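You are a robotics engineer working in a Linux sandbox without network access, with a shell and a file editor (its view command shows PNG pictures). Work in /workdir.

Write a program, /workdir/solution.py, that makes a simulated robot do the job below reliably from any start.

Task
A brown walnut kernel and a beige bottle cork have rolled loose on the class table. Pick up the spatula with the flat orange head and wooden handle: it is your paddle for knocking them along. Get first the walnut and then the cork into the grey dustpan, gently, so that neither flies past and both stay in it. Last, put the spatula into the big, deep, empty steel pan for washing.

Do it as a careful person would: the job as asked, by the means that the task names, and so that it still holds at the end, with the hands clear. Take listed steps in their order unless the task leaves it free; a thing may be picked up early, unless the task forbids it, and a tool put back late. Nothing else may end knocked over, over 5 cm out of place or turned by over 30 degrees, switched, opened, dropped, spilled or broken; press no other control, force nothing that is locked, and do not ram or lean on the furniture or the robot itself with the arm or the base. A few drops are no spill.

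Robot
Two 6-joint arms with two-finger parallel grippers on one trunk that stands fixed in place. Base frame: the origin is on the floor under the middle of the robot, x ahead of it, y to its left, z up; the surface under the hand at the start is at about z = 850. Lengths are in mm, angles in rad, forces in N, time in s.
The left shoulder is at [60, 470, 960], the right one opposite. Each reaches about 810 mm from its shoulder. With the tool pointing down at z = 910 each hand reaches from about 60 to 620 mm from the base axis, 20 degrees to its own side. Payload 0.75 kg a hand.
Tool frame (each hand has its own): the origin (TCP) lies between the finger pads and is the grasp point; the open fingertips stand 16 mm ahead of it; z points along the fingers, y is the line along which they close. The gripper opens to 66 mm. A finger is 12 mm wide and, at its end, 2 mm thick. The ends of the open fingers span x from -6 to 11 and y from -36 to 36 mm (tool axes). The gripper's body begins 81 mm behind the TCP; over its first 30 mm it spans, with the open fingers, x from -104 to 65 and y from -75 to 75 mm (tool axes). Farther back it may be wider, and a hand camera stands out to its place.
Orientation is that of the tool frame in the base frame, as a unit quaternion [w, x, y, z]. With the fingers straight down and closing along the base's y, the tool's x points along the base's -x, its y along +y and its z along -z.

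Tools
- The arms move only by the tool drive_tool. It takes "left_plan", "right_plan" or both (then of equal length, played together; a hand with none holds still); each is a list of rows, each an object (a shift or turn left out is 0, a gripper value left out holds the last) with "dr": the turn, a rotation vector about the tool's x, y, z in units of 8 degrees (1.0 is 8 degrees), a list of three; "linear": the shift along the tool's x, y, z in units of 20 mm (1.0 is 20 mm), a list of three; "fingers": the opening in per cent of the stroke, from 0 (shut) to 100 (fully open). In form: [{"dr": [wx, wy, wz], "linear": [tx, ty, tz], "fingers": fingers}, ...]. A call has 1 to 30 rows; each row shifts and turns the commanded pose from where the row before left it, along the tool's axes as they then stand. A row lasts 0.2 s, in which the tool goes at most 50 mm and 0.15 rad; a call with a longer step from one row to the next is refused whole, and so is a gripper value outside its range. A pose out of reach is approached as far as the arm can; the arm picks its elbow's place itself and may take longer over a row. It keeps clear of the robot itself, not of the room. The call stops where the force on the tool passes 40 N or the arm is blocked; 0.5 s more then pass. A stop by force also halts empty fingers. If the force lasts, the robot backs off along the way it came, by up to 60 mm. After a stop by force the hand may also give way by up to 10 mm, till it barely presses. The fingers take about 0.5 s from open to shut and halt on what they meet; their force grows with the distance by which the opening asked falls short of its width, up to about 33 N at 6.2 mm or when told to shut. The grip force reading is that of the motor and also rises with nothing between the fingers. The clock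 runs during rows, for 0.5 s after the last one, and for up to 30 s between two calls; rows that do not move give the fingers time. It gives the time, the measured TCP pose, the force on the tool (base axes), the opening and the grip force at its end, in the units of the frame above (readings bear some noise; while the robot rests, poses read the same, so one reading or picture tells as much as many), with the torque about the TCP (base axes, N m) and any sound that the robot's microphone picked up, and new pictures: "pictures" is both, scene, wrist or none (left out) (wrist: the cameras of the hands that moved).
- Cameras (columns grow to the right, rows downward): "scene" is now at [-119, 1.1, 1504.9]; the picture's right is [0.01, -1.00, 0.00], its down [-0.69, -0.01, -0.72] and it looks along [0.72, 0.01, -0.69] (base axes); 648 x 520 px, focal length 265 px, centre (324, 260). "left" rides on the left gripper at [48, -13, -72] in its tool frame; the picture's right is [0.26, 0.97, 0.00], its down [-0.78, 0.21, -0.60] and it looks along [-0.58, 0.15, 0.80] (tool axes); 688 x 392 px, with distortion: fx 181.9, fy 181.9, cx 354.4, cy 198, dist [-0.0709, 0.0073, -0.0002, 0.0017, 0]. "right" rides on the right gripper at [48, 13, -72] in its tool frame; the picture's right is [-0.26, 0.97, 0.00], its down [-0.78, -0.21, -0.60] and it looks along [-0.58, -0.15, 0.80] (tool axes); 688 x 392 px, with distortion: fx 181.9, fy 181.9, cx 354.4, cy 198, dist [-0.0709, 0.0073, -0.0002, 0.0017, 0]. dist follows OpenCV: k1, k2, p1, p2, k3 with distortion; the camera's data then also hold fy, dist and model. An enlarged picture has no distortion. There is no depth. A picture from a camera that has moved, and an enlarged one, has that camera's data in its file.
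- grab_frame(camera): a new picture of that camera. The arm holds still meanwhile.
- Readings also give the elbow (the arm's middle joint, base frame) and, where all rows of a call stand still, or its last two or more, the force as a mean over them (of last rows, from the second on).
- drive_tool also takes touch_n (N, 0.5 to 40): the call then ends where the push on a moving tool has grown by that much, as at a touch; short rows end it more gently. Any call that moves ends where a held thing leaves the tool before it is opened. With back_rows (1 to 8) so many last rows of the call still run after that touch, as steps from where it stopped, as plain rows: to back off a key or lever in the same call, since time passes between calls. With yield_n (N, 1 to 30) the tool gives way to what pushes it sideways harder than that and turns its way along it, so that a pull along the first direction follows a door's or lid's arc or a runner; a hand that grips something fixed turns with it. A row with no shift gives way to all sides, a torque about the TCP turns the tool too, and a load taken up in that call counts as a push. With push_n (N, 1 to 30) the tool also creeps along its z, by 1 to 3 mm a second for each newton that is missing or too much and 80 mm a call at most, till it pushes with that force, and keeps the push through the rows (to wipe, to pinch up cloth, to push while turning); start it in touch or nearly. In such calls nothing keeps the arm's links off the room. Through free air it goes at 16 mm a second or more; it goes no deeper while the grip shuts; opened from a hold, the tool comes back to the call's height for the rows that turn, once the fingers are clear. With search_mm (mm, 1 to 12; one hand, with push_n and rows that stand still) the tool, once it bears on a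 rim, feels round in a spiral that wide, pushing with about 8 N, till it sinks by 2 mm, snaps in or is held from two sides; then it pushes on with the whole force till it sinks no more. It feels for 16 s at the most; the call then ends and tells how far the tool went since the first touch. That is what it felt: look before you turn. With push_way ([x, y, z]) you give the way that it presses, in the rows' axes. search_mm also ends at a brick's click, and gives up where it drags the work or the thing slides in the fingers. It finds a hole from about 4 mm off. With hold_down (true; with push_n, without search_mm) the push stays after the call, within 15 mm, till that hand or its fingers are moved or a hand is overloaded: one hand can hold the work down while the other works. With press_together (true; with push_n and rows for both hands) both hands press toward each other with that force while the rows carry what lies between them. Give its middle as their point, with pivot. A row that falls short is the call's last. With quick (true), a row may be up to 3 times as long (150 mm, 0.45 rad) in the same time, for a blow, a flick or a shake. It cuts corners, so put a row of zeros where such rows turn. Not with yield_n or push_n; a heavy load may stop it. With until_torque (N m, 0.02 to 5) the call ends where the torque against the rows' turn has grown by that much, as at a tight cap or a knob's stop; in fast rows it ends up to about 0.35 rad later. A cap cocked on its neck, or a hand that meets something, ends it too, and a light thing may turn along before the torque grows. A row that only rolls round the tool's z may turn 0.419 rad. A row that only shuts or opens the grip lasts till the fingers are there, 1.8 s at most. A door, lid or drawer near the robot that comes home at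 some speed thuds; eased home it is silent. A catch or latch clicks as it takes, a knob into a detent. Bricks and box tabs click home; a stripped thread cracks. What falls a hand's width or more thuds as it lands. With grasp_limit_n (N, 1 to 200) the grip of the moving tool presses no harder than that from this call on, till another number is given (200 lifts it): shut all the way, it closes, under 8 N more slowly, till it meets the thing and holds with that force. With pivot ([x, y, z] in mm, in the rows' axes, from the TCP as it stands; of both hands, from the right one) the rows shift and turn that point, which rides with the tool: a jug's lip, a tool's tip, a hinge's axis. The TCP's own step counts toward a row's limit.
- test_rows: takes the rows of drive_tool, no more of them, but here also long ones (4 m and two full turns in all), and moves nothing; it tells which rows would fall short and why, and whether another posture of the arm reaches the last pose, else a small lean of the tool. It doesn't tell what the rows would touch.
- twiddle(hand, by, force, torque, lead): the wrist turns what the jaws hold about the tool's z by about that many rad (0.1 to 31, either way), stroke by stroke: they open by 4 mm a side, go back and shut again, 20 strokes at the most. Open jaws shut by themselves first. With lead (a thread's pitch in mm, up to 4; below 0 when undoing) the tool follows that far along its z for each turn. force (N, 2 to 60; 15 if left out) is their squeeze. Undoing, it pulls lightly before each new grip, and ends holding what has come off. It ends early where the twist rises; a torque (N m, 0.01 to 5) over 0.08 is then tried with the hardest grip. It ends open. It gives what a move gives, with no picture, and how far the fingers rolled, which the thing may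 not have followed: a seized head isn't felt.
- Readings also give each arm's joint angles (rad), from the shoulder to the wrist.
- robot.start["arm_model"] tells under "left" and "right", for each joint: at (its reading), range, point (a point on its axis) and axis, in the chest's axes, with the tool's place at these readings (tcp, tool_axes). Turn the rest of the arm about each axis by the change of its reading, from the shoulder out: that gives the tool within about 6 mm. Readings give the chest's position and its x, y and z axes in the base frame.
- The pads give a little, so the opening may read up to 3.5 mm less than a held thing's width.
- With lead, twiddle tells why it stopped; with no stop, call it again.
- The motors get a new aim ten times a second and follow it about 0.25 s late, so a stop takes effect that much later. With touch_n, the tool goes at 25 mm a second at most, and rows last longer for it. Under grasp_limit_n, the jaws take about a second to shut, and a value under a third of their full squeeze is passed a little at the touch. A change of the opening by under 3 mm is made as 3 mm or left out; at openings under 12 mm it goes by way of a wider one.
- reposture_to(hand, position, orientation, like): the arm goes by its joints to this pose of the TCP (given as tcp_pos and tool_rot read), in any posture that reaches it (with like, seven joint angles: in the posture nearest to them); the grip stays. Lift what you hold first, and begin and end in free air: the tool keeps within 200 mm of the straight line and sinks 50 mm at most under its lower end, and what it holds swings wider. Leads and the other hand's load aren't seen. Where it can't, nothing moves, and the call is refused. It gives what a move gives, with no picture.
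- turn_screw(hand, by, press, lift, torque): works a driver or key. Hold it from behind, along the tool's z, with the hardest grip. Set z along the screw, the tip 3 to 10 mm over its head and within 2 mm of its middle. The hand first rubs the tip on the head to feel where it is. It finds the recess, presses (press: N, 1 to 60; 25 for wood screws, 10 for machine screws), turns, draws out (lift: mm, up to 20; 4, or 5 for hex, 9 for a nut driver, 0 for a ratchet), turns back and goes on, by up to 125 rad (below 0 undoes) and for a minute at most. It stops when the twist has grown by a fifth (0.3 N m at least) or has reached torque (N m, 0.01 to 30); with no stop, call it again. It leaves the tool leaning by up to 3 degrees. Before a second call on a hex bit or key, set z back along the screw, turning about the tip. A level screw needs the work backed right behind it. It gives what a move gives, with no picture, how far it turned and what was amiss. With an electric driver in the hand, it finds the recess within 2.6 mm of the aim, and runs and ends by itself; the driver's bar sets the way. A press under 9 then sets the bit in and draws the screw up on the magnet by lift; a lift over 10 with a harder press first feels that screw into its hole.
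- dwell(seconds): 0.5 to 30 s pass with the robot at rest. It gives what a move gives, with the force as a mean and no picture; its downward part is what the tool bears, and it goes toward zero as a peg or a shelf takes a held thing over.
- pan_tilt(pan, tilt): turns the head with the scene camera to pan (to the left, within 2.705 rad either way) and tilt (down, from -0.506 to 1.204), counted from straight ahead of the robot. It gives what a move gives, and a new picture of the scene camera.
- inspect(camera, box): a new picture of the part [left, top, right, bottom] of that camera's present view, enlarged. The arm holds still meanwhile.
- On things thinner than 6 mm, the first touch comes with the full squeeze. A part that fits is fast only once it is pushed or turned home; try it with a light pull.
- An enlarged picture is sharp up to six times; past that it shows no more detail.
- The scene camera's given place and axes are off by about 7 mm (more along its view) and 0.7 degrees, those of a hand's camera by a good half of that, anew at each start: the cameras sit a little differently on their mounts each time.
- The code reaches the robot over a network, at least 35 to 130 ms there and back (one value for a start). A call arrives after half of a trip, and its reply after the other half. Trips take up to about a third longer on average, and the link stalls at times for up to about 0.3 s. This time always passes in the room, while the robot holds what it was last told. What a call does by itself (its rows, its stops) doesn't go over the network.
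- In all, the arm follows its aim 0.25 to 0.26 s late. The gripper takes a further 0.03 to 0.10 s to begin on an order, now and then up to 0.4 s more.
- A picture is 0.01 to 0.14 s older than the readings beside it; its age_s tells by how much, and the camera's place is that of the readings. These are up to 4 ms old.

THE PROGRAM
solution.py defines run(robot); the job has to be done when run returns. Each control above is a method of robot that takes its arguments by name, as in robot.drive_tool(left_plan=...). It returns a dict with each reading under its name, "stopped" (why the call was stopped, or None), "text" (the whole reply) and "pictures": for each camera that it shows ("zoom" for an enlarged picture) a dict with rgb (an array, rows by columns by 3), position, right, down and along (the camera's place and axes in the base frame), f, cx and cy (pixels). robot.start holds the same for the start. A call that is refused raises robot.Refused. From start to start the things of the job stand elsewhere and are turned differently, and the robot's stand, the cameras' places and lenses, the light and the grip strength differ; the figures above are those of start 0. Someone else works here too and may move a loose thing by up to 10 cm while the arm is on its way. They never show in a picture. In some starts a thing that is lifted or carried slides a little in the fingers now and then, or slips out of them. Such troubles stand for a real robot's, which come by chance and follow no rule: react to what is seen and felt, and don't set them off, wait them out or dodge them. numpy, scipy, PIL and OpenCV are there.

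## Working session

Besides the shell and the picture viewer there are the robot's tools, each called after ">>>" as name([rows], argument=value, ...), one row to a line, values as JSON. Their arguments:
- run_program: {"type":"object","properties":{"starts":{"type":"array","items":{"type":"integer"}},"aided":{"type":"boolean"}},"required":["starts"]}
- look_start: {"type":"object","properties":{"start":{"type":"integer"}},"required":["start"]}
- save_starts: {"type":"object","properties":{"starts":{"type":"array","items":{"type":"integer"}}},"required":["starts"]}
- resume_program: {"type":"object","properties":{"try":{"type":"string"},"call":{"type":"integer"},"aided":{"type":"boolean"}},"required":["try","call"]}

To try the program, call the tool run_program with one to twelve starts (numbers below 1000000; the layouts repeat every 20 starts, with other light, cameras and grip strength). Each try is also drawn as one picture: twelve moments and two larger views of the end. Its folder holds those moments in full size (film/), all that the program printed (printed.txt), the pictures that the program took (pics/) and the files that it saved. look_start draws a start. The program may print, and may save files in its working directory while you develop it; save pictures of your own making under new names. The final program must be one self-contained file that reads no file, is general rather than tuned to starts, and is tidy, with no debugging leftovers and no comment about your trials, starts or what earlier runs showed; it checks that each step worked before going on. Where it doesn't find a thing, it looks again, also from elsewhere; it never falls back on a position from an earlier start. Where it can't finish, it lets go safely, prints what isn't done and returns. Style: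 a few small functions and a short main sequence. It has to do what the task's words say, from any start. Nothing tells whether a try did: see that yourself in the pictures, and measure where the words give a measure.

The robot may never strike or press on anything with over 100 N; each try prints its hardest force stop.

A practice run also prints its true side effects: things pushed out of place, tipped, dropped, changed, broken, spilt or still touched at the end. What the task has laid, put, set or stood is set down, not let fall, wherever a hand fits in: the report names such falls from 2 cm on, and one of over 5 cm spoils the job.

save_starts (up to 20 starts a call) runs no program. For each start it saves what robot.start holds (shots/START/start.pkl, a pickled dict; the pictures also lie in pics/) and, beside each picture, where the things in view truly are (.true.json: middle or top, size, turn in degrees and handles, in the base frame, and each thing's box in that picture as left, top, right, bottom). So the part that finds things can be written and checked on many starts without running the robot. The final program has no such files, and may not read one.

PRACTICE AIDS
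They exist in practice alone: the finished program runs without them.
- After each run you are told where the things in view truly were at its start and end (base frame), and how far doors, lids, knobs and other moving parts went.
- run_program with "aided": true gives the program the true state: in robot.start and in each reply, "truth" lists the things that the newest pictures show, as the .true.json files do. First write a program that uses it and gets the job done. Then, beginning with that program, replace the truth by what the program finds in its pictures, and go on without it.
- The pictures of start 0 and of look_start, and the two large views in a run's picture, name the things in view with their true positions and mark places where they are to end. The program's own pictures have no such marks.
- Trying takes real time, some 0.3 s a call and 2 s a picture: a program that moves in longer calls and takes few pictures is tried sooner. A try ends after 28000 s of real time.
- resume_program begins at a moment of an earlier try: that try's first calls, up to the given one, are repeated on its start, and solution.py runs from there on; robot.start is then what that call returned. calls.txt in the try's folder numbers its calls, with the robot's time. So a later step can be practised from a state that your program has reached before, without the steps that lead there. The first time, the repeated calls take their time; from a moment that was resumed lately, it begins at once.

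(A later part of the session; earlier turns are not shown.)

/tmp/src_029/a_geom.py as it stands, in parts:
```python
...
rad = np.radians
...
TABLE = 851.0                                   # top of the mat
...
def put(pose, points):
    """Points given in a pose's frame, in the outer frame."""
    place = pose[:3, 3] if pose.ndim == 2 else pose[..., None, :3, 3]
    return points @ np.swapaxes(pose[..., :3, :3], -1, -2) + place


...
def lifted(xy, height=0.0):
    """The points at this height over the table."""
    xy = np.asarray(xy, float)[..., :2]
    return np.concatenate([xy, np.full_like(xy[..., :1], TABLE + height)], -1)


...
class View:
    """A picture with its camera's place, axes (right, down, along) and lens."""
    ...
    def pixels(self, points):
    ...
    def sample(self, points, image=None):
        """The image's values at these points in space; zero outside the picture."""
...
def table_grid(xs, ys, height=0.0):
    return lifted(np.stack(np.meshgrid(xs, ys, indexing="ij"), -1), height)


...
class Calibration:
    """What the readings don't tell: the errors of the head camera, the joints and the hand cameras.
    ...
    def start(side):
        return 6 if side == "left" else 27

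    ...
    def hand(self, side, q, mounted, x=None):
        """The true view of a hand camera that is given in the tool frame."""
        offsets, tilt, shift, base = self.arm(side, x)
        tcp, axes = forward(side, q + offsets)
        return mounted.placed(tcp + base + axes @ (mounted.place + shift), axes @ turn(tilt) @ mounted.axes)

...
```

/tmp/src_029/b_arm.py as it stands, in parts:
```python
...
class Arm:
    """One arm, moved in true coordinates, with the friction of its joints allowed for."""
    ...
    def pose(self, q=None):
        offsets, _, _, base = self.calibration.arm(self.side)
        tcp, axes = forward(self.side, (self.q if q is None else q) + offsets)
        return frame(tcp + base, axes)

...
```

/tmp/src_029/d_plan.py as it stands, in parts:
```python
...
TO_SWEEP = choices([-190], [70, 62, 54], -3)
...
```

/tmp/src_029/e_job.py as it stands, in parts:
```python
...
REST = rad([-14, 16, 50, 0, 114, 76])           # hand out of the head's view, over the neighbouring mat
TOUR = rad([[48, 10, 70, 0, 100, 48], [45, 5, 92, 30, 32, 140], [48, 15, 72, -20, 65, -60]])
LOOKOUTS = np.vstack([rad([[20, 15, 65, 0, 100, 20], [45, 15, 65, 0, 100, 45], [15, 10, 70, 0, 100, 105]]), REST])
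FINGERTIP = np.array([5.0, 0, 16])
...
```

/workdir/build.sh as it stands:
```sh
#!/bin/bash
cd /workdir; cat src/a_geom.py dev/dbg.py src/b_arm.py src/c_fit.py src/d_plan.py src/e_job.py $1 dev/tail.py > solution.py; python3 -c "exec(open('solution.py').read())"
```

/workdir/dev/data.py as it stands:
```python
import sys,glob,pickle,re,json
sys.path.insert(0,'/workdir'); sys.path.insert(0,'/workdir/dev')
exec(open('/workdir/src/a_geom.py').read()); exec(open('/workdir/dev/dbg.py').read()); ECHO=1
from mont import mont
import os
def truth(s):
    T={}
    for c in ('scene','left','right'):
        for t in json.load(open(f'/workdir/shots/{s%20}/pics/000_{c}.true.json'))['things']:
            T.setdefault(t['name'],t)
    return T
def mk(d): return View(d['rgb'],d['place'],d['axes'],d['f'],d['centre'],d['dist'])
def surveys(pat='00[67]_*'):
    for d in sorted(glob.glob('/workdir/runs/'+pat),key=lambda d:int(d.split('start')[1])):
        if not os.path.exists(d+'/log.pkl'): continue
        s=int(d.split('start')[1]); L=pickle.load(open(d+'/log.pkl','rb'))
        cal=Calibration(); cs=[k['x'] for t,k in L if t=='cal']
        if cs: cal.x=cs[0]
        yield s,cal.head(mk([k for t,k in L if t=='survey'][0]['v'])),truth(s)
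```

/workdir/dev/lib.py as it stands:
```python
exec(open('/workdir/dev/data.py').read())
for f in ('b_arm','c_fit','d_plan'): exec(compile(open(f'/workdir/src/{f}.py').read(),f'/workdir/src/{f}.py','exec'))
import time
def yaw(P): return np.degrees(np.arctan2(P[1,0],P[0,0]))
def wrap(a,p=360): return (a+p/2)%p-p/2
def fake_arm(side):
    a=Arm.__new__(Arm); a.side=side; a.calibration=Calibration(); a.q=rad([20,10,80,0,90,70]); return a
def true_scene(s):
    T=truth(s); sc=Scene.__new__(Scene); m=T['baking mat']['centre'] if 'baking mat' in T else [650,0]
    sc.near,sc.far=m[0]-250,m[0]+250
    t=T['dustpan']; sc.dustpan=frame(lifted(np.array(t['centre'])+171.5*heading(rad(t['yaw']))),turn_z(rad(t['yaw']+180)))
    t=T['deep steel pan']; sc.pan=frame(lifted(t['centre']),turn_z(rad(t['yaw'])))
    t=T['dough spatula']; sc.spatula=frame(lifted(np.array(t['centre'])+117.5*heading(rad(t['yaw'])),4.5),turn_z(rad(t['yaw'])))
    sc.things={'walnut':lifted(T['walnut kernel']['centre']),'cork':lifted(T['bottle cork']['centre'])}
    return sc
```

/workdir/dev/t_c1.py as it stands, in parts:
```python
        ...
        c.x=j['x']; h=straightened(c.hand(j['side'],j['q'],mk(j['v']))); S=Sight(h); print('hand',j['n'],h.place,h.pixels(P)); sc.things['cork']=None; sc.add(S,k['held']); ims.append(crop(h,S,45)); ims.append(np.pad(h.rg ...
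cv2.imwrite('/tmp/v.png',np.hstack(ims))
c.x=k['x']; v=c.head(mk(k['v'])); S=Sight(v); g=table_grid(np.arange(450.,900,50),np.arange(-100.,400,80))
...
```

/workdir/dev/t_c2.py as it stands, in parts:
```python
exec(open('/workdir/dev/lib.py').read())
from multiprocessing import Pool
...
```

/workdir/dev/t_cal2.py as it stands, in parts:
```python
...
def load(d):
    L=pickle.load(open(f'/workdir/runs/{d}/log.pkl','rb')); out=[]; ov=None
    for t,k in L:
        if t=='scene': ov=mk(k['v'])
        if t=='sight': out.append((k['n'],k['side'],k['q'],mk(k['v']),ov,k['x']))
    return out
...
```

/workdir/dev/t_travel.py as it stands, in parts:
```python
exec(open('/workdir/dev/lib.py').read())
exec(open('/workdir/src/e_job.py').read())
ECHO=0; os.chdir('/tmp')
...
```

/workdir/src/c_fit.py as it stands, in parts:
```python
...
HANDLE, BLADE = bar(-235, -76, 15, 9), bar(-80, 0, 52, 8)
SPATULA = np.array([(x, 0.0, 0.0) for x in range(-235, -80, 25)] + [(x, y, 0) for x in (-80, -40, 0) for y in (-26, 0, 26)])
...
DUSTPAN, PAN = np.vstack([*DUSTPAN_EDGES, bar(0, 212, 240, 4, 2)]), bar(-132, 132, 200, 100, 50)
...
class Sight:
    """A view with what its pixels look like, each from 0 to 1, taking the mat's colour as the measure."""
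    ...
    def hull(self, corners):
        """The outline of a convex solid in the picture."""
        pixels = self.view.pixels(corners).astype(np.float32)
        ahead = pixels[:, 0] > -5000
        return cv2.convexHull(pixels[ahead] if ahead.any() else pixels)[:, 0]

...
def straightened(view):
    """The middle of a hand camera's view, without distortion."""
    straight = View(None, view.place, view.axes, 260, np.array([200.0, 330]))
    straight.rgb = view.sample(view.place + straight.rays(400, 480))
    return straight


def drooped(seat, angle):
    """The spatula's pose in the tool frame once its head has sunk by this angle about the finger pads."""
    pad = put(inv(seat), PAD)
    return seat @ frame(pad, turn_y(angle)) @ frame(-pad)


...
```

```bash
cd /workdir && cat > dev/t_look.py <<'E'
exec(open('/workdir/dev/lib.py').read())
np.set_printoptions(precision=0,suppress=True,linewidth=150)
st=pickle.load(open('shots/0/start.pkl','rb'))
class R: start=st
for side in ('left','right'):
  a=Arm(R,side,Calibration())
  for q in ([20,15,65,0,100,20],[45,15,65,0,100,45],[15,10,70,0,100,105],[20,15,65,0,70,20],[20,30,40,0,95,20],[35,32,35,0,100,35]):
    q=rad(q); P=a.pose(q); v=a.calibration.hand(side,q,a.mount); v.rgb=np.ones((392,688,3),np.uint8)*255; s=straightened(v)
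    g=table_grid(np.arange(200.,900,10),np.arange(-450.,600,10)); ray=g-s.place; ok=(s.sample(g)[...,0]>0)&(norm(ray[...,:2],axis=-1)/-ray[...,2]<1.4)
    seat=inv(TO_SWEEP[0][1]); low=min(put(P@drooped(seat,an),SPATULA)[:,2].min() for an in (0,0.5))-TABLE
    row=g[ok&(abs(g[...,0]-700)<1)][:,1]
    print(side,np.degrees(q),P[:3,3],'cam',s.place,'x',g[ok][:,0].min(),g[ok][:,0].max(),'y@700',(row.min(),row.max()) if len(row) else None,'low',round(low))
E
python3 dev/t_look.py
```

```text
left [ 20.  15.  65.   0. 100.  20.] [ 465.  323. 1087.] cam [ 416.  310. 1160.] x 310.0 840.0 y@700 (np.float64(90.0), np.float64(590.0)) low 63
left [ 45.  15.  65.   0. 100.  45.] [ 365.  165. 1087.] cam [ 316.  152. 1160.] x 210.0 740.0 y@700 (np.float64(-40.0), np.float64(340.0)) low 63
left [ 15.  10.  70.   0. 100. 105.] [ 453.  365. 1097.] cam [ 466.  316. 1170.] x 200.0 690.0 y@700 None low 74
left [20. 15. 65.  0. 70. 20.] [ 559.  288. 1113.] cam [ 481.  286. 1156.] x 530.0 890.0 y@700 (np.float64(-20.0), np.float64(510.0)) low 154
left [20. 30. 40.  0. 95. 20.] [ 563.  287. 1099.] cam [ 498.  280. 1159.] x 470.0 890.0 y@700 (np.float64(20.0), np.float64(580.0)) low 103
left [ 35.  32.  35.   0. 100.  35.] [ 495.  165. 1105.] cam [ 433.  162. 1169.] x 390.0 870.0 y@700 (np.float64(-140.0), np.float64(510.0)) low 101
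right [ 20.  15.  65.   0. 100.  20.] [ 465. -323. 1087.] cam [ 417. -309. 1159.] x 310.0 840.0 y@700 (np.float64(-450.0), np.float64(-90.0)) low 63
right [ 45.  15.  65.   0. 100.  45.] [ 365. -165. 1087.] cam [ 317. -152. 1159.] x 210.0 740.0 y@700 (np.float64(-350.0), np.float64(40.0)) low 63
right [ 15.  10.  70.   0. 100. 105.] [ 453. -365. 1097.] cam [ 466. -317. 1170.] x 200.0 670.0 y@700 None low 74
right [20. 15. 65.  0. 70. 20.] [ 559. -288. 1113.] cam [ 482. -286. 1156.] x 530.0 890.0 y@700 (np.float64(-450.0), np.float64(20.0)) low 154
right [20. 30. 40.  0. 95. 20.] [ 563. -287. 1099.] cam [ 499. -279. 1159.] x 470.0 890.0 y@700 (np.float64(-450.0), np.float64(-20.0)) low 103
right [ 35.  32.  35.   0. 100.  35.] [ 495. -165. 1105.] cam [ 434. -161. 1169.] x 390.0 870.0 y@700 (np.float64(-450.0), np.float64(140.0)) low 101
```

```bash
cd /workdir && python3 - <<'E'
s=open('src/e_job.py').read()
s=s.replace('''LOOKOUTS = np.vstack([rad([[20, 15, 65, 0, 100, 20], [45, 15, 65, 0, 100, 45], [15, 10, 70, 0, 100, 105]]), REST])''','''LOOKOUTS = [*rad([[20, 15, 65, 0, 100, 20], [35, 32, 35, 0, 100, 35], [45, 15, 65, 0, 100, 45], [15, 10, 70, 0, 100, 105]]), REST]''')
open('src/e_job.py','w').write(s)
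E
awk 'length>130' src/e_job.py | grep -v DEBUG; cat dev/t_things.py | head -30; cat dev/t_merge.py | head -20; python3 dev/t_c1.py | head -12
```

```text
import sys; sys.path.insert(0,'dev')
import lib
from lib import *
import pickle
last=[]; lib.DEBUG=lambda *a:last.append(a); n={False:[0,0],True:[0,0]}; M={False:[],True:[]}
for name,hands,v,tr,sc,held in pickle.load(open('/tmp/ds.pkl','rb')):
    if len(sys.argv)>1 and not any(name.startswith(a) for a in sys.argv[1:]): continue
    s=Sight(View(**v)); last.clear()
    hidden=[put(sc['pan'],PAN)]+[put(p,b) for p in (sc['spatula'],held) if p is not None for b in (HANDLE,BLADE)]
    f=find_things(s,sc['near'],sc['far'],sc['dustpan'],hidden); bad=[]
    for k in f:
        t=tr[k[0]]; lim=40 if '#' not in name or int(name.split('#')[1].rstrip('h'))<24 else 18
        if f[k] is None:
            if not hands: bad.append(k+' none')
        elif norm(f[k][:2]-t)>lim: bad.append('%s WRONG %s true %s'%(k,f[k][:2],t))
        n[hands][f[k] is None]+=1
    junk=[a for a in last if min(norm(a[-2]-t) for t in tr.values())>45 and a[2]<4.8 and a[-1]<1.4]
    M[hands]+=[a[2] for a in last if min(norm(a[-2]-t) for t in tr.values())<30]
    if bad or junk: print(name,bad,*[' '.join(str(np.round(x,2) if not isinstance(x,str) else x) for x in a[1:]) for a in (last if bad else junk)],sep=' | ')
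    elif norm(tr['w']-tr['c'])<30 and f['walnut'] is not None: print(name,'touch',f['walnut'][:2]-tr['w'],f['cork'][:2]-tr['c'])
print(n,[np.percentile(M[h],[50,90,99,100]) for h in M if M[h]])
exec(open('/workdir/dev/lib.py').read())
src=open('/workdir/src/c_fit.py').read().replace("if misfits[name] < 5.5 else None","if norm(grid[patch].mean(0)[:2]-NEARPT) < 45 else None"); exec(src)
for d in sorted(glob.glob('/workdir/runs/0[12]*')):
    try: L=pickle.load(open(d+'/log.pkl','rb'))
    except Exception: continue
    last=None
    for t,k in L:
        if t!='scene' or 'walnut kernel' not in k['T'] or 'bottle cork' not in k['T']: continue
        w,c=(np.array(k['T'][n]['centre']) for n in('walnut kernel','bottle cork'))
        if norm((w-c)[:2])<40 and (last is None or norm(w-last)>5):
            last=w; cal=Calibration(); cal.x=k['x']; s=Sight(cal.head(mk(k['v']))); S=k['s']; NEARPT=((w+c)/2)[:2]
            print(d[14:],k['n'],'w',w[:2],'c',c[:2],'d',round(norm((w-c)[:2])))
            r=find_things(s,S['near'],S['far'],S['dustpan'],[put(S['pan'],PAN)]); print('     ->',{a:None if b is None else b[:2] for a,b in r.items()})
dustpan 0.66
pan 0.62
things 2.07 6.94 0.63 [20.9 68.7 63.3] [np.float32(0.12471313), np.float64(0.0010277492291880241)] [517.5 268. ] 1.08
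things 4.05 3.29 1.12 [14.5 55.3 61.7] [np.float32(0.21288943), np.float64(0.000717875089734421)] [654.  281.4] 1.28
hand 296 [ 420.   307.1 1156. ] [123.7 320.7]
things 1.83 4.29 1.01 [15.4 60.4 63.3] [np.float32(0.11333267), np.float64(0.0010405827263267886)] [517.  267.6] 0.36
hand 298 [ 321.   147.2 1157.6] [216.1 375.9]
things 3.38 2.4 0.84 [11.1 50.6 61. ] [np.float32(0.1811793), np.float64(0.028527613659294238)] [654.6 281.7] 1.21
[[ 72.  70.  52.  62.  90. -16. -18.]
 [ 71.  70.  68.  57.  90. -17. -14.]
 [ 69.  68.  51.  60.  88. -17. -16.]
 [ 59.  68.  66.  57.  54. -35. -34.]
```

```bash
cd /workdir && sed -i 's/junk=\[a for a in last if .*/junk=[a for a in last if min(norm(a[-2]-t) for t in tr.values())>45 and min(a[1:3])<4.8 and a[-1]<1.4]/; s/M\[hands\]+=\[a\[2\] /M[hands]+=[min(a[1:3]) /' dev/t_things.py && ls -la /tmp/ds.pkl && timeout 550 python3 dev/t_things.py 2>&1 | cut -c1-260 | tail -30
```

```text
-rw-r--r-- 1 agent agent 269140583 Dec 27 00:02 /tmp/ds.pkl
153#104 | ['walnut none'] | 4.54 1.81 1.27 [10.6 51.8 67.8] [0.2 0. ] [535.5  37. ] 1.02
153#150 | ['walnut none'] | 4.67 1.48 1.21 [10.6 48.  66.9] [0.2 0. ] [510.9 144.7] 1.01
153#188 | ['walnut none'] | 4.61 1.49 1.2 [10.8 48.  67. ] [0.2 0. ] [510.8 144.6] 1.01
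153#226 | ['walnut none'] | 4.68 1.43 1.21 [10.5 47.8 67.2] [0.2 0. ] [510.7 144.5] 1.01
120#7h | [] | 4.8 5.21 0.69 [12.4 50.  89.6] [0.1 0.5] [393.   7.] 0.6
121#447h | ['walnut WRONG [369.5  11.9] true [496. 220.]', 'cork WRONG [386.1  -6.5] true [487. 254.]'] | 6.99 3.43 2.44 [11.5 49.3 64.7] [0.2 0.3] [385.    2.3] 1.16
145#16h | ['cork WRONG [348.  -68.1] true [529.  40.]'] | 5.71 3.53 1.79 [13.  48.4 81. ] [0.2 0.5] [348.7 -66.7] 0.34 | 1.38 5.51 0.41 [13.4 63.6 70.1] [0.1 0. ] [419.4  23.6] 0.72
153#133h touch [ 4.4 -0.1] [3.2 2. ]
153#152h touch [ 4.9 -1.1] [3.6 1.7]
153#171h touch [ 4.8 -0. ] [3.6 1.2]
153#190h touch [4.7 0. ] [3.5 0.8]
153#209h touch [4.4 0.1] [3.2 0.2]
{False: [168, 4], True: [95, 263]} [array([1.3, 1.8, 2.8, 3.2]), array([2.1, 4. , 5. , 5.1])]
```

```bash
cd /workdir && cat > dev/t_c5.py <<'E'
exec(open('/workdir/dev/lib.py').read())
ims=[]
for name,hands,v,tr,sc,held in pickle.load(open('/tmp/ds.pkl','rb')):
    if name in('121#447h','145#16h','120#7h'):
        s=Sight(View(**v)); im=s.view.rgb[...,::-1].copy()
        hidden=[put(sc['pan'],PAN)]+[put(p,b) for p in (sc['spatula'],held) if p is not None for b in (HANDLE,BLADE)]
        for h in hidden: cv2.polylines(im,[s.hull(h).astype(np.int32)],True,(0,255,0),1)
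        for p in ([385,2],[348,-67],[393,7]): cv2.circle(im,tuple(int(x) for x in s.view.pixels(lifted(p,10))),14,(255,0,0),1)
        ims.append(im); print(name,sc['spatula'] is None,held is None)
cv2.imwrite('/tmp/v.png',np.hstack(ims))
E
python3 dev/t_c5.py
```

```text
120#7h False True
121#447h True True
145#16h False True
```

View /tmp/v.png

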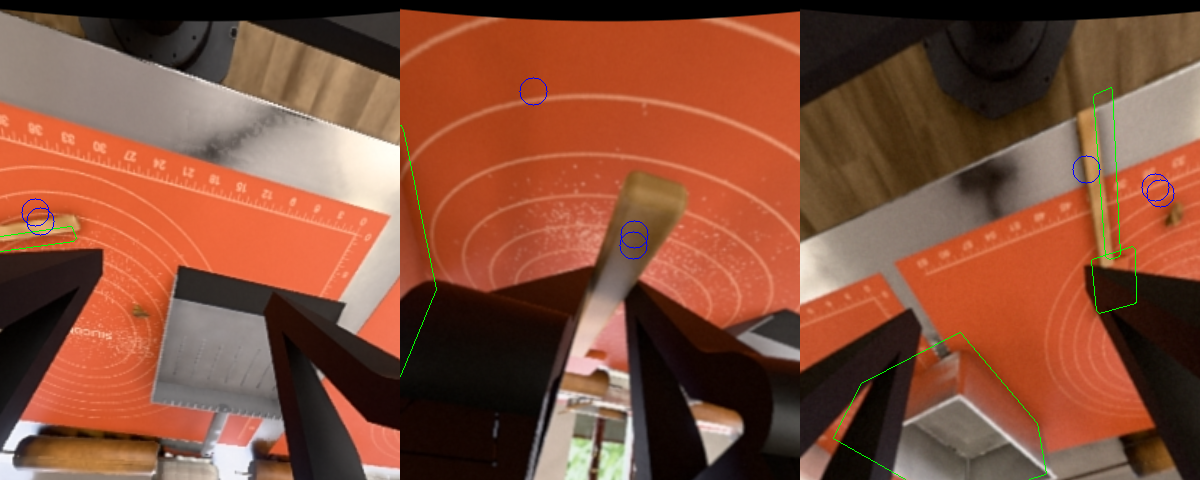

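```bash
cd /workdir && ./build.sh
```

```text
(no output)
```

>>> run_program(starts=[341,344,348,400,402,405,407,410,413,415,417,418], aided=true)

```text
start 341: the program ran to its end; ended at 706 s after 431 calls; force stops 0; side effects: none; picture: runs/030_start341/film.png
truly, at the start (base frame, mm): dough spatula middle [341.0, -27.0, 856.0], turned -175.0 degrees; walnut kernel middle [359.0, 110.0, 855.0], turned -174.0 degrees; dustpan middle [537.0, 290.0, 883.0], turned 180.0 degrees; bottle cork middle [450.0, 80.0, 865.0], turned -180.0 degrees; deep steel pan middle [500.0, -250.0, 901.0], turned -90.0 degrees; baking mat middle [500.0, 53.0, 851.0], its own corners [[250.0, 398.0, 851.0], [250.0, -292.0, 851.0], [750.0, -292.0, 851.0], [750.0, 398.0, 851.0]], 100% lying open
truly, at the end (base frame, mm): dough spatula middle [502.0, -251.0, 860.0], turned 121.0 degrees; walnut kernel middle [488.0, 241.0, 860.0], turned -102.0 degrees; dustpan middle [553.0, 307.0, 883.0], turned -170.0 degrees; bottle cork middle [484.0, 284.0, 867.0], turned 65.0 degrees; deep steel pan middle [500.0, -250.0, 901.0], turned -90.0 degrees; lidded tub lid middle [520.0, -700.0, 916.0], turned -180.0 degrees; lidded tub middle [520.0, -700.0, 884.0], turned -180.0 degrees; baking mat middle [505.0, -655.0, 851.0], its own corners [[255.0, -315.0, 851.0], [255.0, -995.0, 851.0], [755.0, -995.0, 851.0], [755.0, -315.0, 851.0]], 100% lying open; lidded tub lid middle [530.0, 780.0, 916.0], turned -177.0 degrees; lidded tub middle [530.0, 780.0, 884.0], turned -177.0 degrees; baking mat middle [515.0, 813.0, 851.0], its own corners [[268.0, 1170.0, 851.0], [262.0, 460.0, 851.0], [762.0, 456.0, 851.0], [768.0, 1166.0, 851.0]], 100% lying open

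start 344: the program ran to its end; ended at 938 s after 606 calls; force stops 0; side effects: none; picture: runs/030_start344/film.png
truly, at the start (base frame, mm): dough spatula middle [390.0, -20.0, 856.0], turned -19.0 degrees; walnut kernel middle [422.0, 98.0, 856.0], turned 61.0 degrees; dustpan middle [588.0, 340.0, 883.0], turned 180.0 degrees; bottle cork middle [474.0, 116.0, 865.0], turned -144.0 degrees; deep steel pan middle [598.0, -255.0, 901.0], turned 108.0 degrees; baking mat middle [550.0, 103.0, 851.0], its own corners [[300.0, 448.0, 851.0], [300.0, -242.0, 851.0], [800.0, -242.0, 851.0], [800.0, 447.0, 851.0]], 100% lying open
truly, at the end (base frame, mm): dough spatula middle [596.0, -264.0, 860.0], turned 77.0 degrees; dustpan middle [584.0, 328.0, 883.0], turned -178.0 degrees; bottle cork middle [506.0, 258.0, 867.0], turned -86.0 degrees; deep steel pan middle [598.0, -255.0, 901.0], turned 108.0 degrees; lidded tub lid middle [570.0, -650.0, 916.0], turned -180.0 degrees; lidded tub middle [570.0, -650.0, 884.0], turned -180.0 degrees; baking mat middle [555.0, -605.0, 851.0], its own corners [[305.0, -265.0, 851.0], [305.0, -945.0, 851.0], [805.0, -945.0, 851.0], [805.0, -265.0, 851.0]], 100% lying open; lidded tub lid middle [580.0, 830.0, 916.0], turned -177.0 degrees; lidded tub middle [580.0, 830.0, 884.0], turned -177.0 degrees; baking mat middle [565.0, 863.0, 851.0], its own corners [[319.0, 1220.0, 851.0], [312.0, 510.0, 851.0], [812.0, 506.0, 851.0], [819.0, 1215.0, 851.0]], 100% lying open

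start 348: the program ran to its end; ended at 877 s after 548 calls; force stops 0; side effects: none; picture: runs/030_start348/film.png
truly, at the start (base frame, mm): dough spatula middle [484.0, -30.0, 856.0], turned 152.0 degrees; walnut kernel middle [567.0, 173.0, 856.0], turned -123.0 degrees; dustpan middle [533.0, 352.0, 883.0], turned -1.0 degrees; bottle cork middle [558.0, 80.0, 865.0], turned 28.0 degrees; deep steel pan middle [654.0, -313.0, 901.0], turned 177.0 degrees
truly, at the end (base frame, mm): dough spatula middle [647.0, -312.0, 860.0], turned 28.0 degrees; walnut kernel middle [602.0, 253.0, 861.0], turned 141.0 degrees; dustpan middle [530.0, 349.0, 883.0], turned -1.0 degrees; bottle cork middle [592.0, 279.0, 867.0], turned -109.0 degrees; deep steel pan middle [654.0, -313.0, 901.0], turned 177.0 degrees; lidded tub lid middle [670.0, -650.0, 916.0], turned -180.0 degrees; lidded tub middle [670.0, -650.0, 884.0], turned -180.0 degrees; baking mat middle [655.0, -605.0, 851.0], its own corners [[405.0, -265.0, 851.0], [405.0, -945.0, 851.0], [905.0, -945.0, 851.0], [905.0, -265.0, 851.0]], 100% lying open; lidded tub lid middle [680.0, 830.0, 916.0], turned -177.0 degrees

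start 400: the program ran to its end; ended at 642 s after 388 calls; force stops 0; side effects: none; picture: runs/030_start400/film.png
truly, at the start (base frame, mm): dough spatula middle [432.0, -61.0, 856.0], turned -69.0 degrees; walnut kernel middle [494.0, 128.0, 855.0], turned 57.0 degrees; dustpan middle [587.0, 290.0, 883.0], turned 180.0 degrees; bottle cork middle [557.0, -48.0, 865.0], turned 115.0 degrees; deep steel pan middle [503.0, -310.0, 901.0], turned 5.0 degrees; baking mat middle [550.0, 53.0, 851.0], its own corners [[301.0, 398.0, 851.0], [300.0, -292.0, 851.0], [799.0, -292.0, 851.0], [800.0, 397.0, 851.0]], 100% lying open
truly, at the end (base frame, mm): dough spatula middle [497.0, -309.0, 860.0], turned 36.0 degrees; walnut kernel middle [527.0, 199.0, 860.0], turned 86.0 degrees; dustpan middle [598.0, 291.0, 883.0], turned -177.0 degrees; bottle cork middle [525.0, 244.0, 871.0], turned 101.0 degrees; deep steel pan middle [503.0, -310.0, 901.0], turned 5.0 degrees; lidded tub lid middle [570.0, -700.0, 916.0], turned -180.0 degrees; lidded tub middle [570.0, -700.0, 884.0], turned -180.0 degrees; baking mat middle [555.0, -655.0, 851.0], its own corners [[305.0, -315.0, 851.0], [305.0, -995.0, 851.0], [805.0, -995.0, 851.0], [805.0, -315.0, 851.0]], 100% lying open; lidded tub lid middle [580.0, 780.0, 916.0], turned -177.0 degrees; lidded tub middle [580.0, 780.0, 884.0], turned -177.0 degrees; baking mat middle [565.0, 813.0, 851.0], its own corners [[319.0, 1170.0, 851.0], [312.0, 460.0, 851.0], [812.0, 456.0, 851.0], [819.0, 1165.0, 851.0]], 100% lying open

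start 402: the program ran to its end; ended at 888 s after 551 calls; force stops 1, the hardest at 40 N; side effects: walnut on the floor; picture: runs/030_start402/film.png
truly, at the start (base frame, mm): dough spatula middle [298.0, -167.0, 856.0], turned 93.0 degrees; walnut kernel middle [412.0, 136.0, 855.0], turned -169.0 degrees; dustpan middle [538.0, 290.0, 883.0], turned 180.0 degrees; bottle cork middle [482.0, 121.0, 865.0], turned -91.0 degrees; deep steel pan middle [565.0, -310.0, 901.0], turned -79.0 degrees; baking mat middle [500.0, 53.0, 851.0], its own corners [[250.0, 398.0, 851.0], [250.0, -292.0, 851.0], [749.0, -290.0, 851.0], [750.0, 398.0, 851.0]], 100% lying open
truly, at the end (base frame, mm): dough spatula middle [561.0, -304.0, 860.0], turned -48.0 degrees; dustpan middle [538.0, 279.0, 884.0], turned 178.0 degrees; deep steel pan middle [565.0, -309.0, 901.0], turned -79.0 degrees; lidded tub lid middle [520.0, -700.0, 916.0], turned -180.0 degrees; lidded tub middle [520.0, -700.0, 884.0], turned -180.0 degrees; baking mat middle [505.0, -655.0, 851.0], its own corners [[255.0, -315.0, 851.0], [255.0, -995.0, 851.0], [755.0, -995.0, 851.0], [755.0, -315.0, 851.0]], 100% lying open; lidded tub lid middle [530.0, 780.0, 916.0], turned -177.0 degrees; lidded tub middle [530.0, 780.0, 884.0], turned -177.0 degrees; baking mat middle [515.0, 813.0, 851.0], its own corners [[269.0, 1170.0, 851.0], [262.0, 460.0, 851.0], [762.0, 456.0, 851.0], [769.0, 1165.0, 851.0]], 100% lying open

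start 405: the program ran to its end; ended at 725 s after 400 calls; force stops 0; side effects: dustpan was pushed out of place; picture: runs/030_start405/film.png
truly, at the start (base frame, mm): dough spatula middle [406.0, -46.0, 856.0], turned 0.0 degrees; walnut kernel middle [417.0, 34.0, 855.0], turned 156.0 degrees; dustpan middle [607.0, 274.0, 883.0], turned -1.0 degrees; bottle cork middle [529.0, 40.0, 865.0], turned 131.0 degrees; deep steel pan middle [648.0, -330.0, 901.0], turned -167.0 degrees; baking mat middle [600.0, 53.0, 851.0], its own corners [[350.0, 398.0, 851.0], [350.0, -292.0, 851.0], [850.0, -292.0, 851.0], [850.0, 398.0, 851.0]], 100% lying open
truly, at the end (base frame, mm): dough spatula middle [501.0, 72.0, 856.0], turned 1.0 degrees; dustpan middle [395.0, 295.0, 883.0], turned -8.0 degrees; bottle cork middle [609.0, 217.0, 866.0], turned 136.0 degrees; deep steel pan middle [648.0, -331.0, 901.0], turned -167.0 degrees; lidded tub lid middle [620.0, -700.0, 916.0], turned -180.0 degrees; lidded tub middle [620.0, -700.0, 884.0], turned -180.0 degrees; baking mat middle [605.0, -655.0, 851.0], its own corners [[355.0, -315.0, 851.0], [355.0, -995.0, 851.0], [855.0, -995.0, 851.0], [854.0, -315.0, 851.0]], 100% lying open; lidded tub lid middle [630.0, 780.0, 916.0], turned -177.0 degrees; lidded tub middle [630.0, 780.0, 884.0], turned -177.0 degrees; baking mat middle [615.0, 813.0, 851.0], its own corners [[368.0, 1170.0, 851.0], [362.0, 460.0, 851.0], [862.0, 456.0, 851.0], [868.0, 1166.0, 851.0]], 100% lying open
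Not done: the cork into the dustpan; the dustpan back in its place; the spatula into the steel pan (the dustpan can't be brought to its place)

start 407: the program ran to its end; ended at 616 s after 371 calls; force stops 0; side effects: none; picture: runs/030_start407/film.png
truly, at the start (base frame, mm): dough spatula middle [329.0, -95.0, 856.0], turned -53.0 degrees; walnut kernel middle [453.0, 108.0, 856.0], turned 132.0 degrees; dustpan middle [453.0, 289.0, 883.0], turned 172.0 degrees; bottle cork middle [606.0, 75.0, 865.0], turned 85.0 degrees; deep steel pan middle [588.0, -302.0, 901.0], turned 124.0 degrees; baking mat middle [550.0, 53.0, 851.0], its own corners [[300.0, 398.0, 851.0], [300.0, -292.0, 851.0], [800.0, -292.0, 851.0], [800.0, 398.0, 851.0]], 100% lying open
truly, at the end (base frame, mm): dough spatula middle [581.0, -303.0, 860.0], turned -25.0 degrees; walnut kernel middle [371.0, 205.0, 861.0], turned 24.0 degrees; dustpan middle [454.0, 287.0, 883.0], turned 172.0 degrees; bottle cork middle [377.0, 241.0, 870.0], turned 90.0 degrees; deep steel pan middle [588.0, -303.0, 901.0], turned 124.0 degrees; lidded tub lid middle [570.0, -700.0, 916.0], turned -180.0 degrees; lidded tub middle [570.0, -700.0, 884.0], turned -180.0 degrees; baking mat middle [554.0, -655.0, 851.0], its own corners [[304.0, -317.0, 851.0], [305.0, -995.0, 851.0], [805.0, -995.0, 851.0], [803.0, -315.0, 851.0]], 100% lying open; lidded tub lid middle [580.0, 780.0, 916.0], turned -177.0 degrees; lidded tub middle [580.0, 780.0, 884.0], turned -177.0 degrees; baking mat middle [565.0, 813.0, 851.0], its own corners [[319.0, 1170.0, 851.0], [312.0, 460.0, 851.0], [812.0, 456.0, 851.0], [819.0, 1165.0, 851.0]], 100% lying open

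start 410: the program ran to its end; ended at 688 s after 369 calls; force stops 1, the hardest at 40 N; side effects: none; picture: runs/030_start410/film.png
truly, at the start (base frame, mm): dough spatula middle [326.0, -155.0, 856.0], turned -82.0 degrees; walnut kernel middle [305.0, 69.0, 856.0], turned -149.0 degrees; dustpan middle [582.0, 193.0, 883.0], turned -173.0 degrees; bottle cork middle [559.0, -27.0, 865.0], turned 60.0 degrees; deep steel pan middle [596.0, -445.0, 901.0], turned -70.0 degrees; baking mat middle [550.0, -47.0, 851.0], its own corners [[300.0, 298.0, 851.0], [300.0, -392.0, 851.0], [800.0, -392.0, 851.0], [800.0, 298.0, 851.0]], 100% lying open
truly, at the end (base frame, mm): dough spatula middle [603.0, -446.0, 860.0], turned 72.0 degrees; dustpan middle [603.0, 199.0, 883.0], turned -171.0 degrees; bottle cork middle [550.0, 112.0, 867.0], turned 102.0 degrees; deep steel pan middle [600.0, -443.0, 901.0], turned -74.0 degrees; lidded tub lid middle [580.0, 680.0, 916.0], turned -177.0 degrees; lidded tub middle [580.0, 680.0, 884.0], turned -177.0 degrees; lidded tub lid middle [570.0, -800.0, 916.0], turned -180.0 degrees; baking mat middle [565.0, 713.0, 851.0], its own corners [[319.0, 1070.0, 851.0], [312.0, 360.0, 851.0], [812.0, 356.0, 851.0], [819.0, 1065.0, 851.0]], 100% lying open; baking mat middle [554.0, -755.0, 851.0], its own corners [[305.0, -415.0, 851.0], [305.0, -1095.0, 851.0], [805.0, -1095.0, 851.0], [803.0, -416.0, 851.0]], 100% lying open; lidded tub middle [570.0, -800.0, 884.0], turned -180.0 degrees

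start 413: the program ran to its end; ended at 1218 s after 673 calls; force stops 0; side effects: none; picture: runs/030_start413/film.png
truly, at the start (base frame, mm): dough spatula middle [300.0, -92.0, 856.0], turned 161.0 degrees; walnut kernel middle [352.0, 32.0, 855.0], turned -2.0 degrees; dustpan middle [492.0, 225.0, 883.0], turned 8.0 degrees; bottle cork middle [399.0, 22.0, 865.0], turned 64.0 degrees; deep steel pan middle [432.0, -359.0, 901.0], turned 147.0 degrees; baking mat middle [500.0, 3.0, 851.0], its own corners [[250.0, 348.0, 851.0], [250.0, -342.0, 851.0], [750.0, -342.0, 851.0], [750.0, 348.0, 851.0]], 100% lying open
truly, at the end (base frame, mm): dough spatula middle [438.0, -374.0, 860.0], turned 116.0 degrees; walnut kernel middle [579.0, 136.0, 861.0], turned -104.0 degrees; dustpan middle [493.0, 220.0, 883.0], turned 9.0 degrees; bottle cork middle [563.0, 163.0, 867.0], turned -109.0 degrees; deep steel pan middle [432.0, -365.0, 901.0], turned 147.0 degrees; lidded tub lid middle [530.0, 730.0, 916.0], turned -177.0 degrees; lidded tub lid middle [520.0, -750.0, 916.0], turned -180.0 degrees; baking mat middle [505.0, -705.0, 851.0], its own corners [[255.0, -365.0, 851.0], [255.0, -1045.0, 851.0], [755.0, -1045.0, 851.0], [755.0, -365.0, 851.0]], 100% lying open; lidded tub middle [520.0, -750.0, 884.0], turned -180.0 degrees; lidded tub middle [530.0, 730.0, 884.0], turned -177.0 degrees; baking mat middle [515.0, 763.0, 851.0], its own corners [[269.0, 1120.0, 851.0], [262.0, 410.0, 851.0], [762.0, 406.0, 851.0], [769.0, 1115.0, 851.0]], 100% lying open; baking spit middle [805.0, 657.0, 882.0], turned -90.0 degrees

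start 415: the program ran to its end; ended at 751 s after 465 calls; force stops 0; side effects: none; picture: runs/030_start415/film.png
truly, at the start (base frame, mm): dough spatula middle [483.0, -144.0, 856.0], turned -157.0 degrees; walnut kernel middle [447.0, 25.0, 855.0], turned 140.0 degrees; dustpan middle [574.0, 252.0, 883.0], turned 174.0 degrees; bottle cork middle [578.0, 17.0, 865.0], turned -60.0 degrees; deep steel pan middle [647.0, -416.0, 901.0], turned 83.0 degrees; baking mat middle [600.0, 3.0, 851.0], its own corners [[350.0, 348.0, 851.0], [350.0, -342.0, 851.0], [850.0, -342.0, 851.0], [850.0, 348.0, 851.0]], 100% lying open
truly, at the end (base frame, mm): dough spatula middle [638.0, -421.0, 860.0], turned 52.0 degrees; walnut kernel middle [483.0, 181.0, 860.0], turned -123.0 degrees; dustpan middle [572.0, 241.0, 883.0], turned 175.0 degrees; bottle cork middle [503.0, 205.0, 867.0], turned 93.0 degrees; deep steel pan middle [645.0, -416.0, 901.0], turned 83.0 degrees; lidded tub lid middle [620.0, -750.0, 916.0], turned -180.0 degrees; lidded tub lid middle [630.0, 730.0, 916.0], turned -177.0 degrees; baking mat middle [605.0, -705.0, 851.0], its own corners [[355.0, -365.0, 851.0], [355.0, -1045.0, 851.0], [855.0, -1045.0, 851.0], [855.0, -365.0, 851.0]], 100% lying open; lidded tub middle [620.0, -750.0, 884.0], turned -180.0 degrees; lidded tub middle [630.0, 730.0, 884.0], turned -177.0 degrees; baking mat middle [615.0, 763.0, 851.0], its own corners [[369.0, 1120.0, 851.0], [362.0, 410.0, 851.0], [862.0, 405.0, 851.0], [869.0, 1115.0, 851.0]], 100% lying open

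start 417: the program ran to its end; ended at 656 s after 379 calls; force stops 1, the hardest at 40 N; side effects: none; picture: runs/030_start417/film.png
truly, at the start (base frame, mm): dough spatula middle [315.0, -104.0, 856.0], turned -96.0 degrees; walnut kernel middle [387.0, 34.0, 856.0], turned -154.0 degrees; dustpan middle [523.0, 239.0, 883.0], turned 170.0 degrees; bottle cork middle [522.0, 10.0, 865.0], turned 108.0 degrees; deep steel pan middle [541.0, -367.0, 901.0], turned -169.0 degrees; baking mat middle [550.0, 3.0, 851.0], its own corners [[300.0, 348.0, 851.0], [300.0, -342.0, 851.0], [800.0, -342.0, 851.0], [800.0, 348.0, 851.0]], 100% lying open
truly, at the end (base frame, mm): dough spatula middle [533.0, -367.0, 860.0], turned -20.0 degrees; walnut kernel middle [438.0, 177.0, 860.0], turned -138.0 degrees; dustpan middle [520.0, 234.0, 883.0], turned 171.0 degrees; bottle cork middle [445.0, 217.0, 871.0], turned 161.0 degrees; deep steel pan middle [541.0, -367.0, 901.0], turned -169.0 degrees; lidded tub lid middle [580.0, 730.0, 916.0], turned -177.0 degrees; lidded tub lid middle [570.0, -750.0, 916.0], turned -180.0 degrees; lidded tub middle [580.0, 730.0, 884.0], turned -177.0 degrees; baking mat middle [555.0, -705.0, 851.0], its own corners [[305.0, -365.0, 851.0], [305.0, -1045.0, 851.0], [805.0, -1045.0, 851.0], [805.0, -365.0, 851.0]], 100% lying open; lidded tub middle [570.0, -750.0, 884.0], turned -180.0 degrees; baking mat middle [565.0, 763.0, 851.0], its own corners [[319.0, 1120.0, 851.0], [312.0, 410.0, 851.0], [812.0, 406.0, 851.0], [819.0, 1115.0, 851.0]], 100% lying open

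start 418: the program ran to its end; ended at 606 s after 365 calls; force stops 0; side effects: none; picture: runs/030_start418/film.png
truly, at the start (base frame, mm): dough spatula middle [332.0, -56.0, 856.0], turned 3.0 degrees; walnut kernel middle [400.0, 21.0, 856.0], turned 56.0 degrees; dustpan middle [453.0, 235.0, 883.0], turned -179.0 degrees; bottle cork middle [309.0, 28.0, 865.0], turned 97.0 degrees; deep steel pan middle [590.0, -210.0, 901.0], turned -95.0 degrees; baking mat middle [500.0, 3.0, 851.0], its own corners [[251.0, 347.0, 851.0], [250.0, -342.0, 851.0], [750.0, -342.0, 851.0], [750.0, 348.0, 851.0]], 100% lying open
truly, at the end (base frame, mm): dough spatula middle [589.0, -211.0, 860.0], turned 54.0 degrees; walnut kernel middle [382.0, 135.0, 861.0], turned 36.0 degrees; dustpan middle [452.0, 226.0, 883.0], turned -178.0 degrees; bottle cork middle [395.0, 159.0, 867.0], turned -18.0 degrees; deep steel pan middle [590.0, -210.0, 901.0], turned -95.0 degrees; lidded tub lid middle [530.0, 730.0, 916.0], turned -177.0 degrees; lidded tub lid middle [520.0, -750.0, 916.0], turned -180.0 degrees; lidded tub middle [530.0, 730.0, 884.0], turned -177.0 degrees; baking mat middle [505.0, -705.0, 851.0], its own corners [[255.0, -365.0, 851.0], [255.0, -1045.0, 851.0], [755.0, -1045.0, 851.0], [755.0, -365.0, 851.0]], 100% lying open; lidded tub middle [520.0, -750.0, 884.0], turned -180.0 degrees; baking mat middle [515.0, 763.0, 851.0], its own corners [[269.0, 1120.0, 851.0], [262.0, 410.0, 851.0], [762.0, 406.0, 851.0], [769.0, 1115.0, 851.0]], 100% lying open; baking spit middle [805.0, 657.0, 882.0], turned -90.0 degrees
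```

```bash
cd /workdir; cat dev/brief.sh; dev/brief.sh 030_start402 | cut -c1-220 | head -90
```

```text
#!/bin/bash
# compact story of a run
grep -E "PUSH|TROUBLE|shift|relay|gripped|release|handle|slid|flicked|seat angle|washed|startled|STOP|SOUND|CRASH|END|SCENE" runs/$1/debug.txt | python3 -c "
import sys,re
o=[]
for l in sys.stdin:
    m=re.match(r'\s*\d+\s+(\d+) #(\d+)\s+(.*)',l); t,n,s=m.groups()
    if s.startswith('SCENE'): o.append('\n#%s D%s'%(n,re.search(r'\((.*?)\)',s).group(1).replace(' t0','').replace(' 32 ',' ')))
    elif s.startswith('PUSH'):
        m=re.match(r'PUSH (\w)\w+ \[(.*?)\] \[(.*?)\] (\S+) depth (\S+) (\S+) gap (\S+)',s); f=lambda x:','.join('%.0f'%float(v) for v in x.split())
        o.append('P%s(%s>%s L%s d%s g%s)'%(m[1],f(m[2]),f(m[3]),f(m[4]),'-' if 'inf' in m[5] else f(m[5]),f(m[7])))
    elif s.startswith('seat'): m=re.match(r'seat angle (\S+) pad \[\s*(\S+)',s); o.append('a%.0f/%.0f'%(float(m[1]),-float(m[2])))
    elif s.startswith('flicked'): o.append('flick '+re.search(s.split()[1][0].upper()+r' (\(.*?\))',s[20:]).group(1))
    elif s.startswith('shift'): o.append(re.sub(r'\s+',' ',s.replace('shift ','s').replace('.','')))
    elif s.startswith(('release','handle','slid','gripped')): o.append(s.split()[0])
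    else: o.append(s[:100])
print(*o)
"

#5 D538 290 y180 
#25 D538 290 y180 s0 [716 902] s40 [627 870] relay 0.97 stage 0 gripped STOP clock: 112.1 TROUBLE the right arm was stopped 
#37 D538 290 y180 s0 [706 898] s40 [630 861] relay 0.97 stage 0 gripped release 
#58 D538 290 y180 s0 [704 897] s40 [632 859] gripped a57/190 
#70 D537 289 y-180 Pw(432,117>-10,-0 L93 d- g0) a48/197 
#95 D537 289 y-180 Pw(321,106>-0,10 L93 d- g0) a48/197 
#117 D537 289 y-180 Pw(303,212>10,0 L143 d-52 g0) a36/202 
#162 D537 289 y-180 s0 [ 295 1030] relay 0.96 stage 0 release 
#182 D537 289 y-180 s0 [ 295 1022] gripped a67/190 
#194 D537 285 y179 Pw(287,215>10,-0 L153 d-66 g0) a58/194 
#240 D541 289 y-179 Pc(504,124>-10,-0 L163 d- g0) a51/196 
#270 D541 289 y-179 Pc(324,86>-0,10 L163 d- g0) a46/204 
#297 D541 289 y-179 Pc(286,264>10,0 L163 d-72 g0) flick (324 259 11 y-60 t93) a29/204 
#324 D544 290 y-179 s0 [315] relay 0.96 stage 0 release 
#342 D540 289 y180 s0 [331] gripped a64/190 
#354 D539 288 y179 Pc(280,261>10,-0 L163 d-76 g0) flick (375 254 17 y11 t143) a63/204 
#379 D549 289 y-179 Pc(317,252>10,0 L143 d-50 g0) flick (386 250 18 y2 t148) a56/210 
#405 D557 290 y-178 Pc(327,252>10,0 L143 d-49 g0) a52/215 
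#453 D562 289 y-177 relay 0.96 stage 0 release 
#472 D563 289 y-176 sliding sliding slid SOUND heard: thud, thud SOUND heard: thud, thud, thud 
#490 D562 269 y-174 sliding sliding sliding slid 
#512 D538 279 33 y178 t1 startled TROUBLE something was moved 
#518 D538 279 33 y178 t1 gripped a78/193 
#531 D538 279 33 y178 t1 release 
#551 D538 279 33 y178 t1 END real 3319
```

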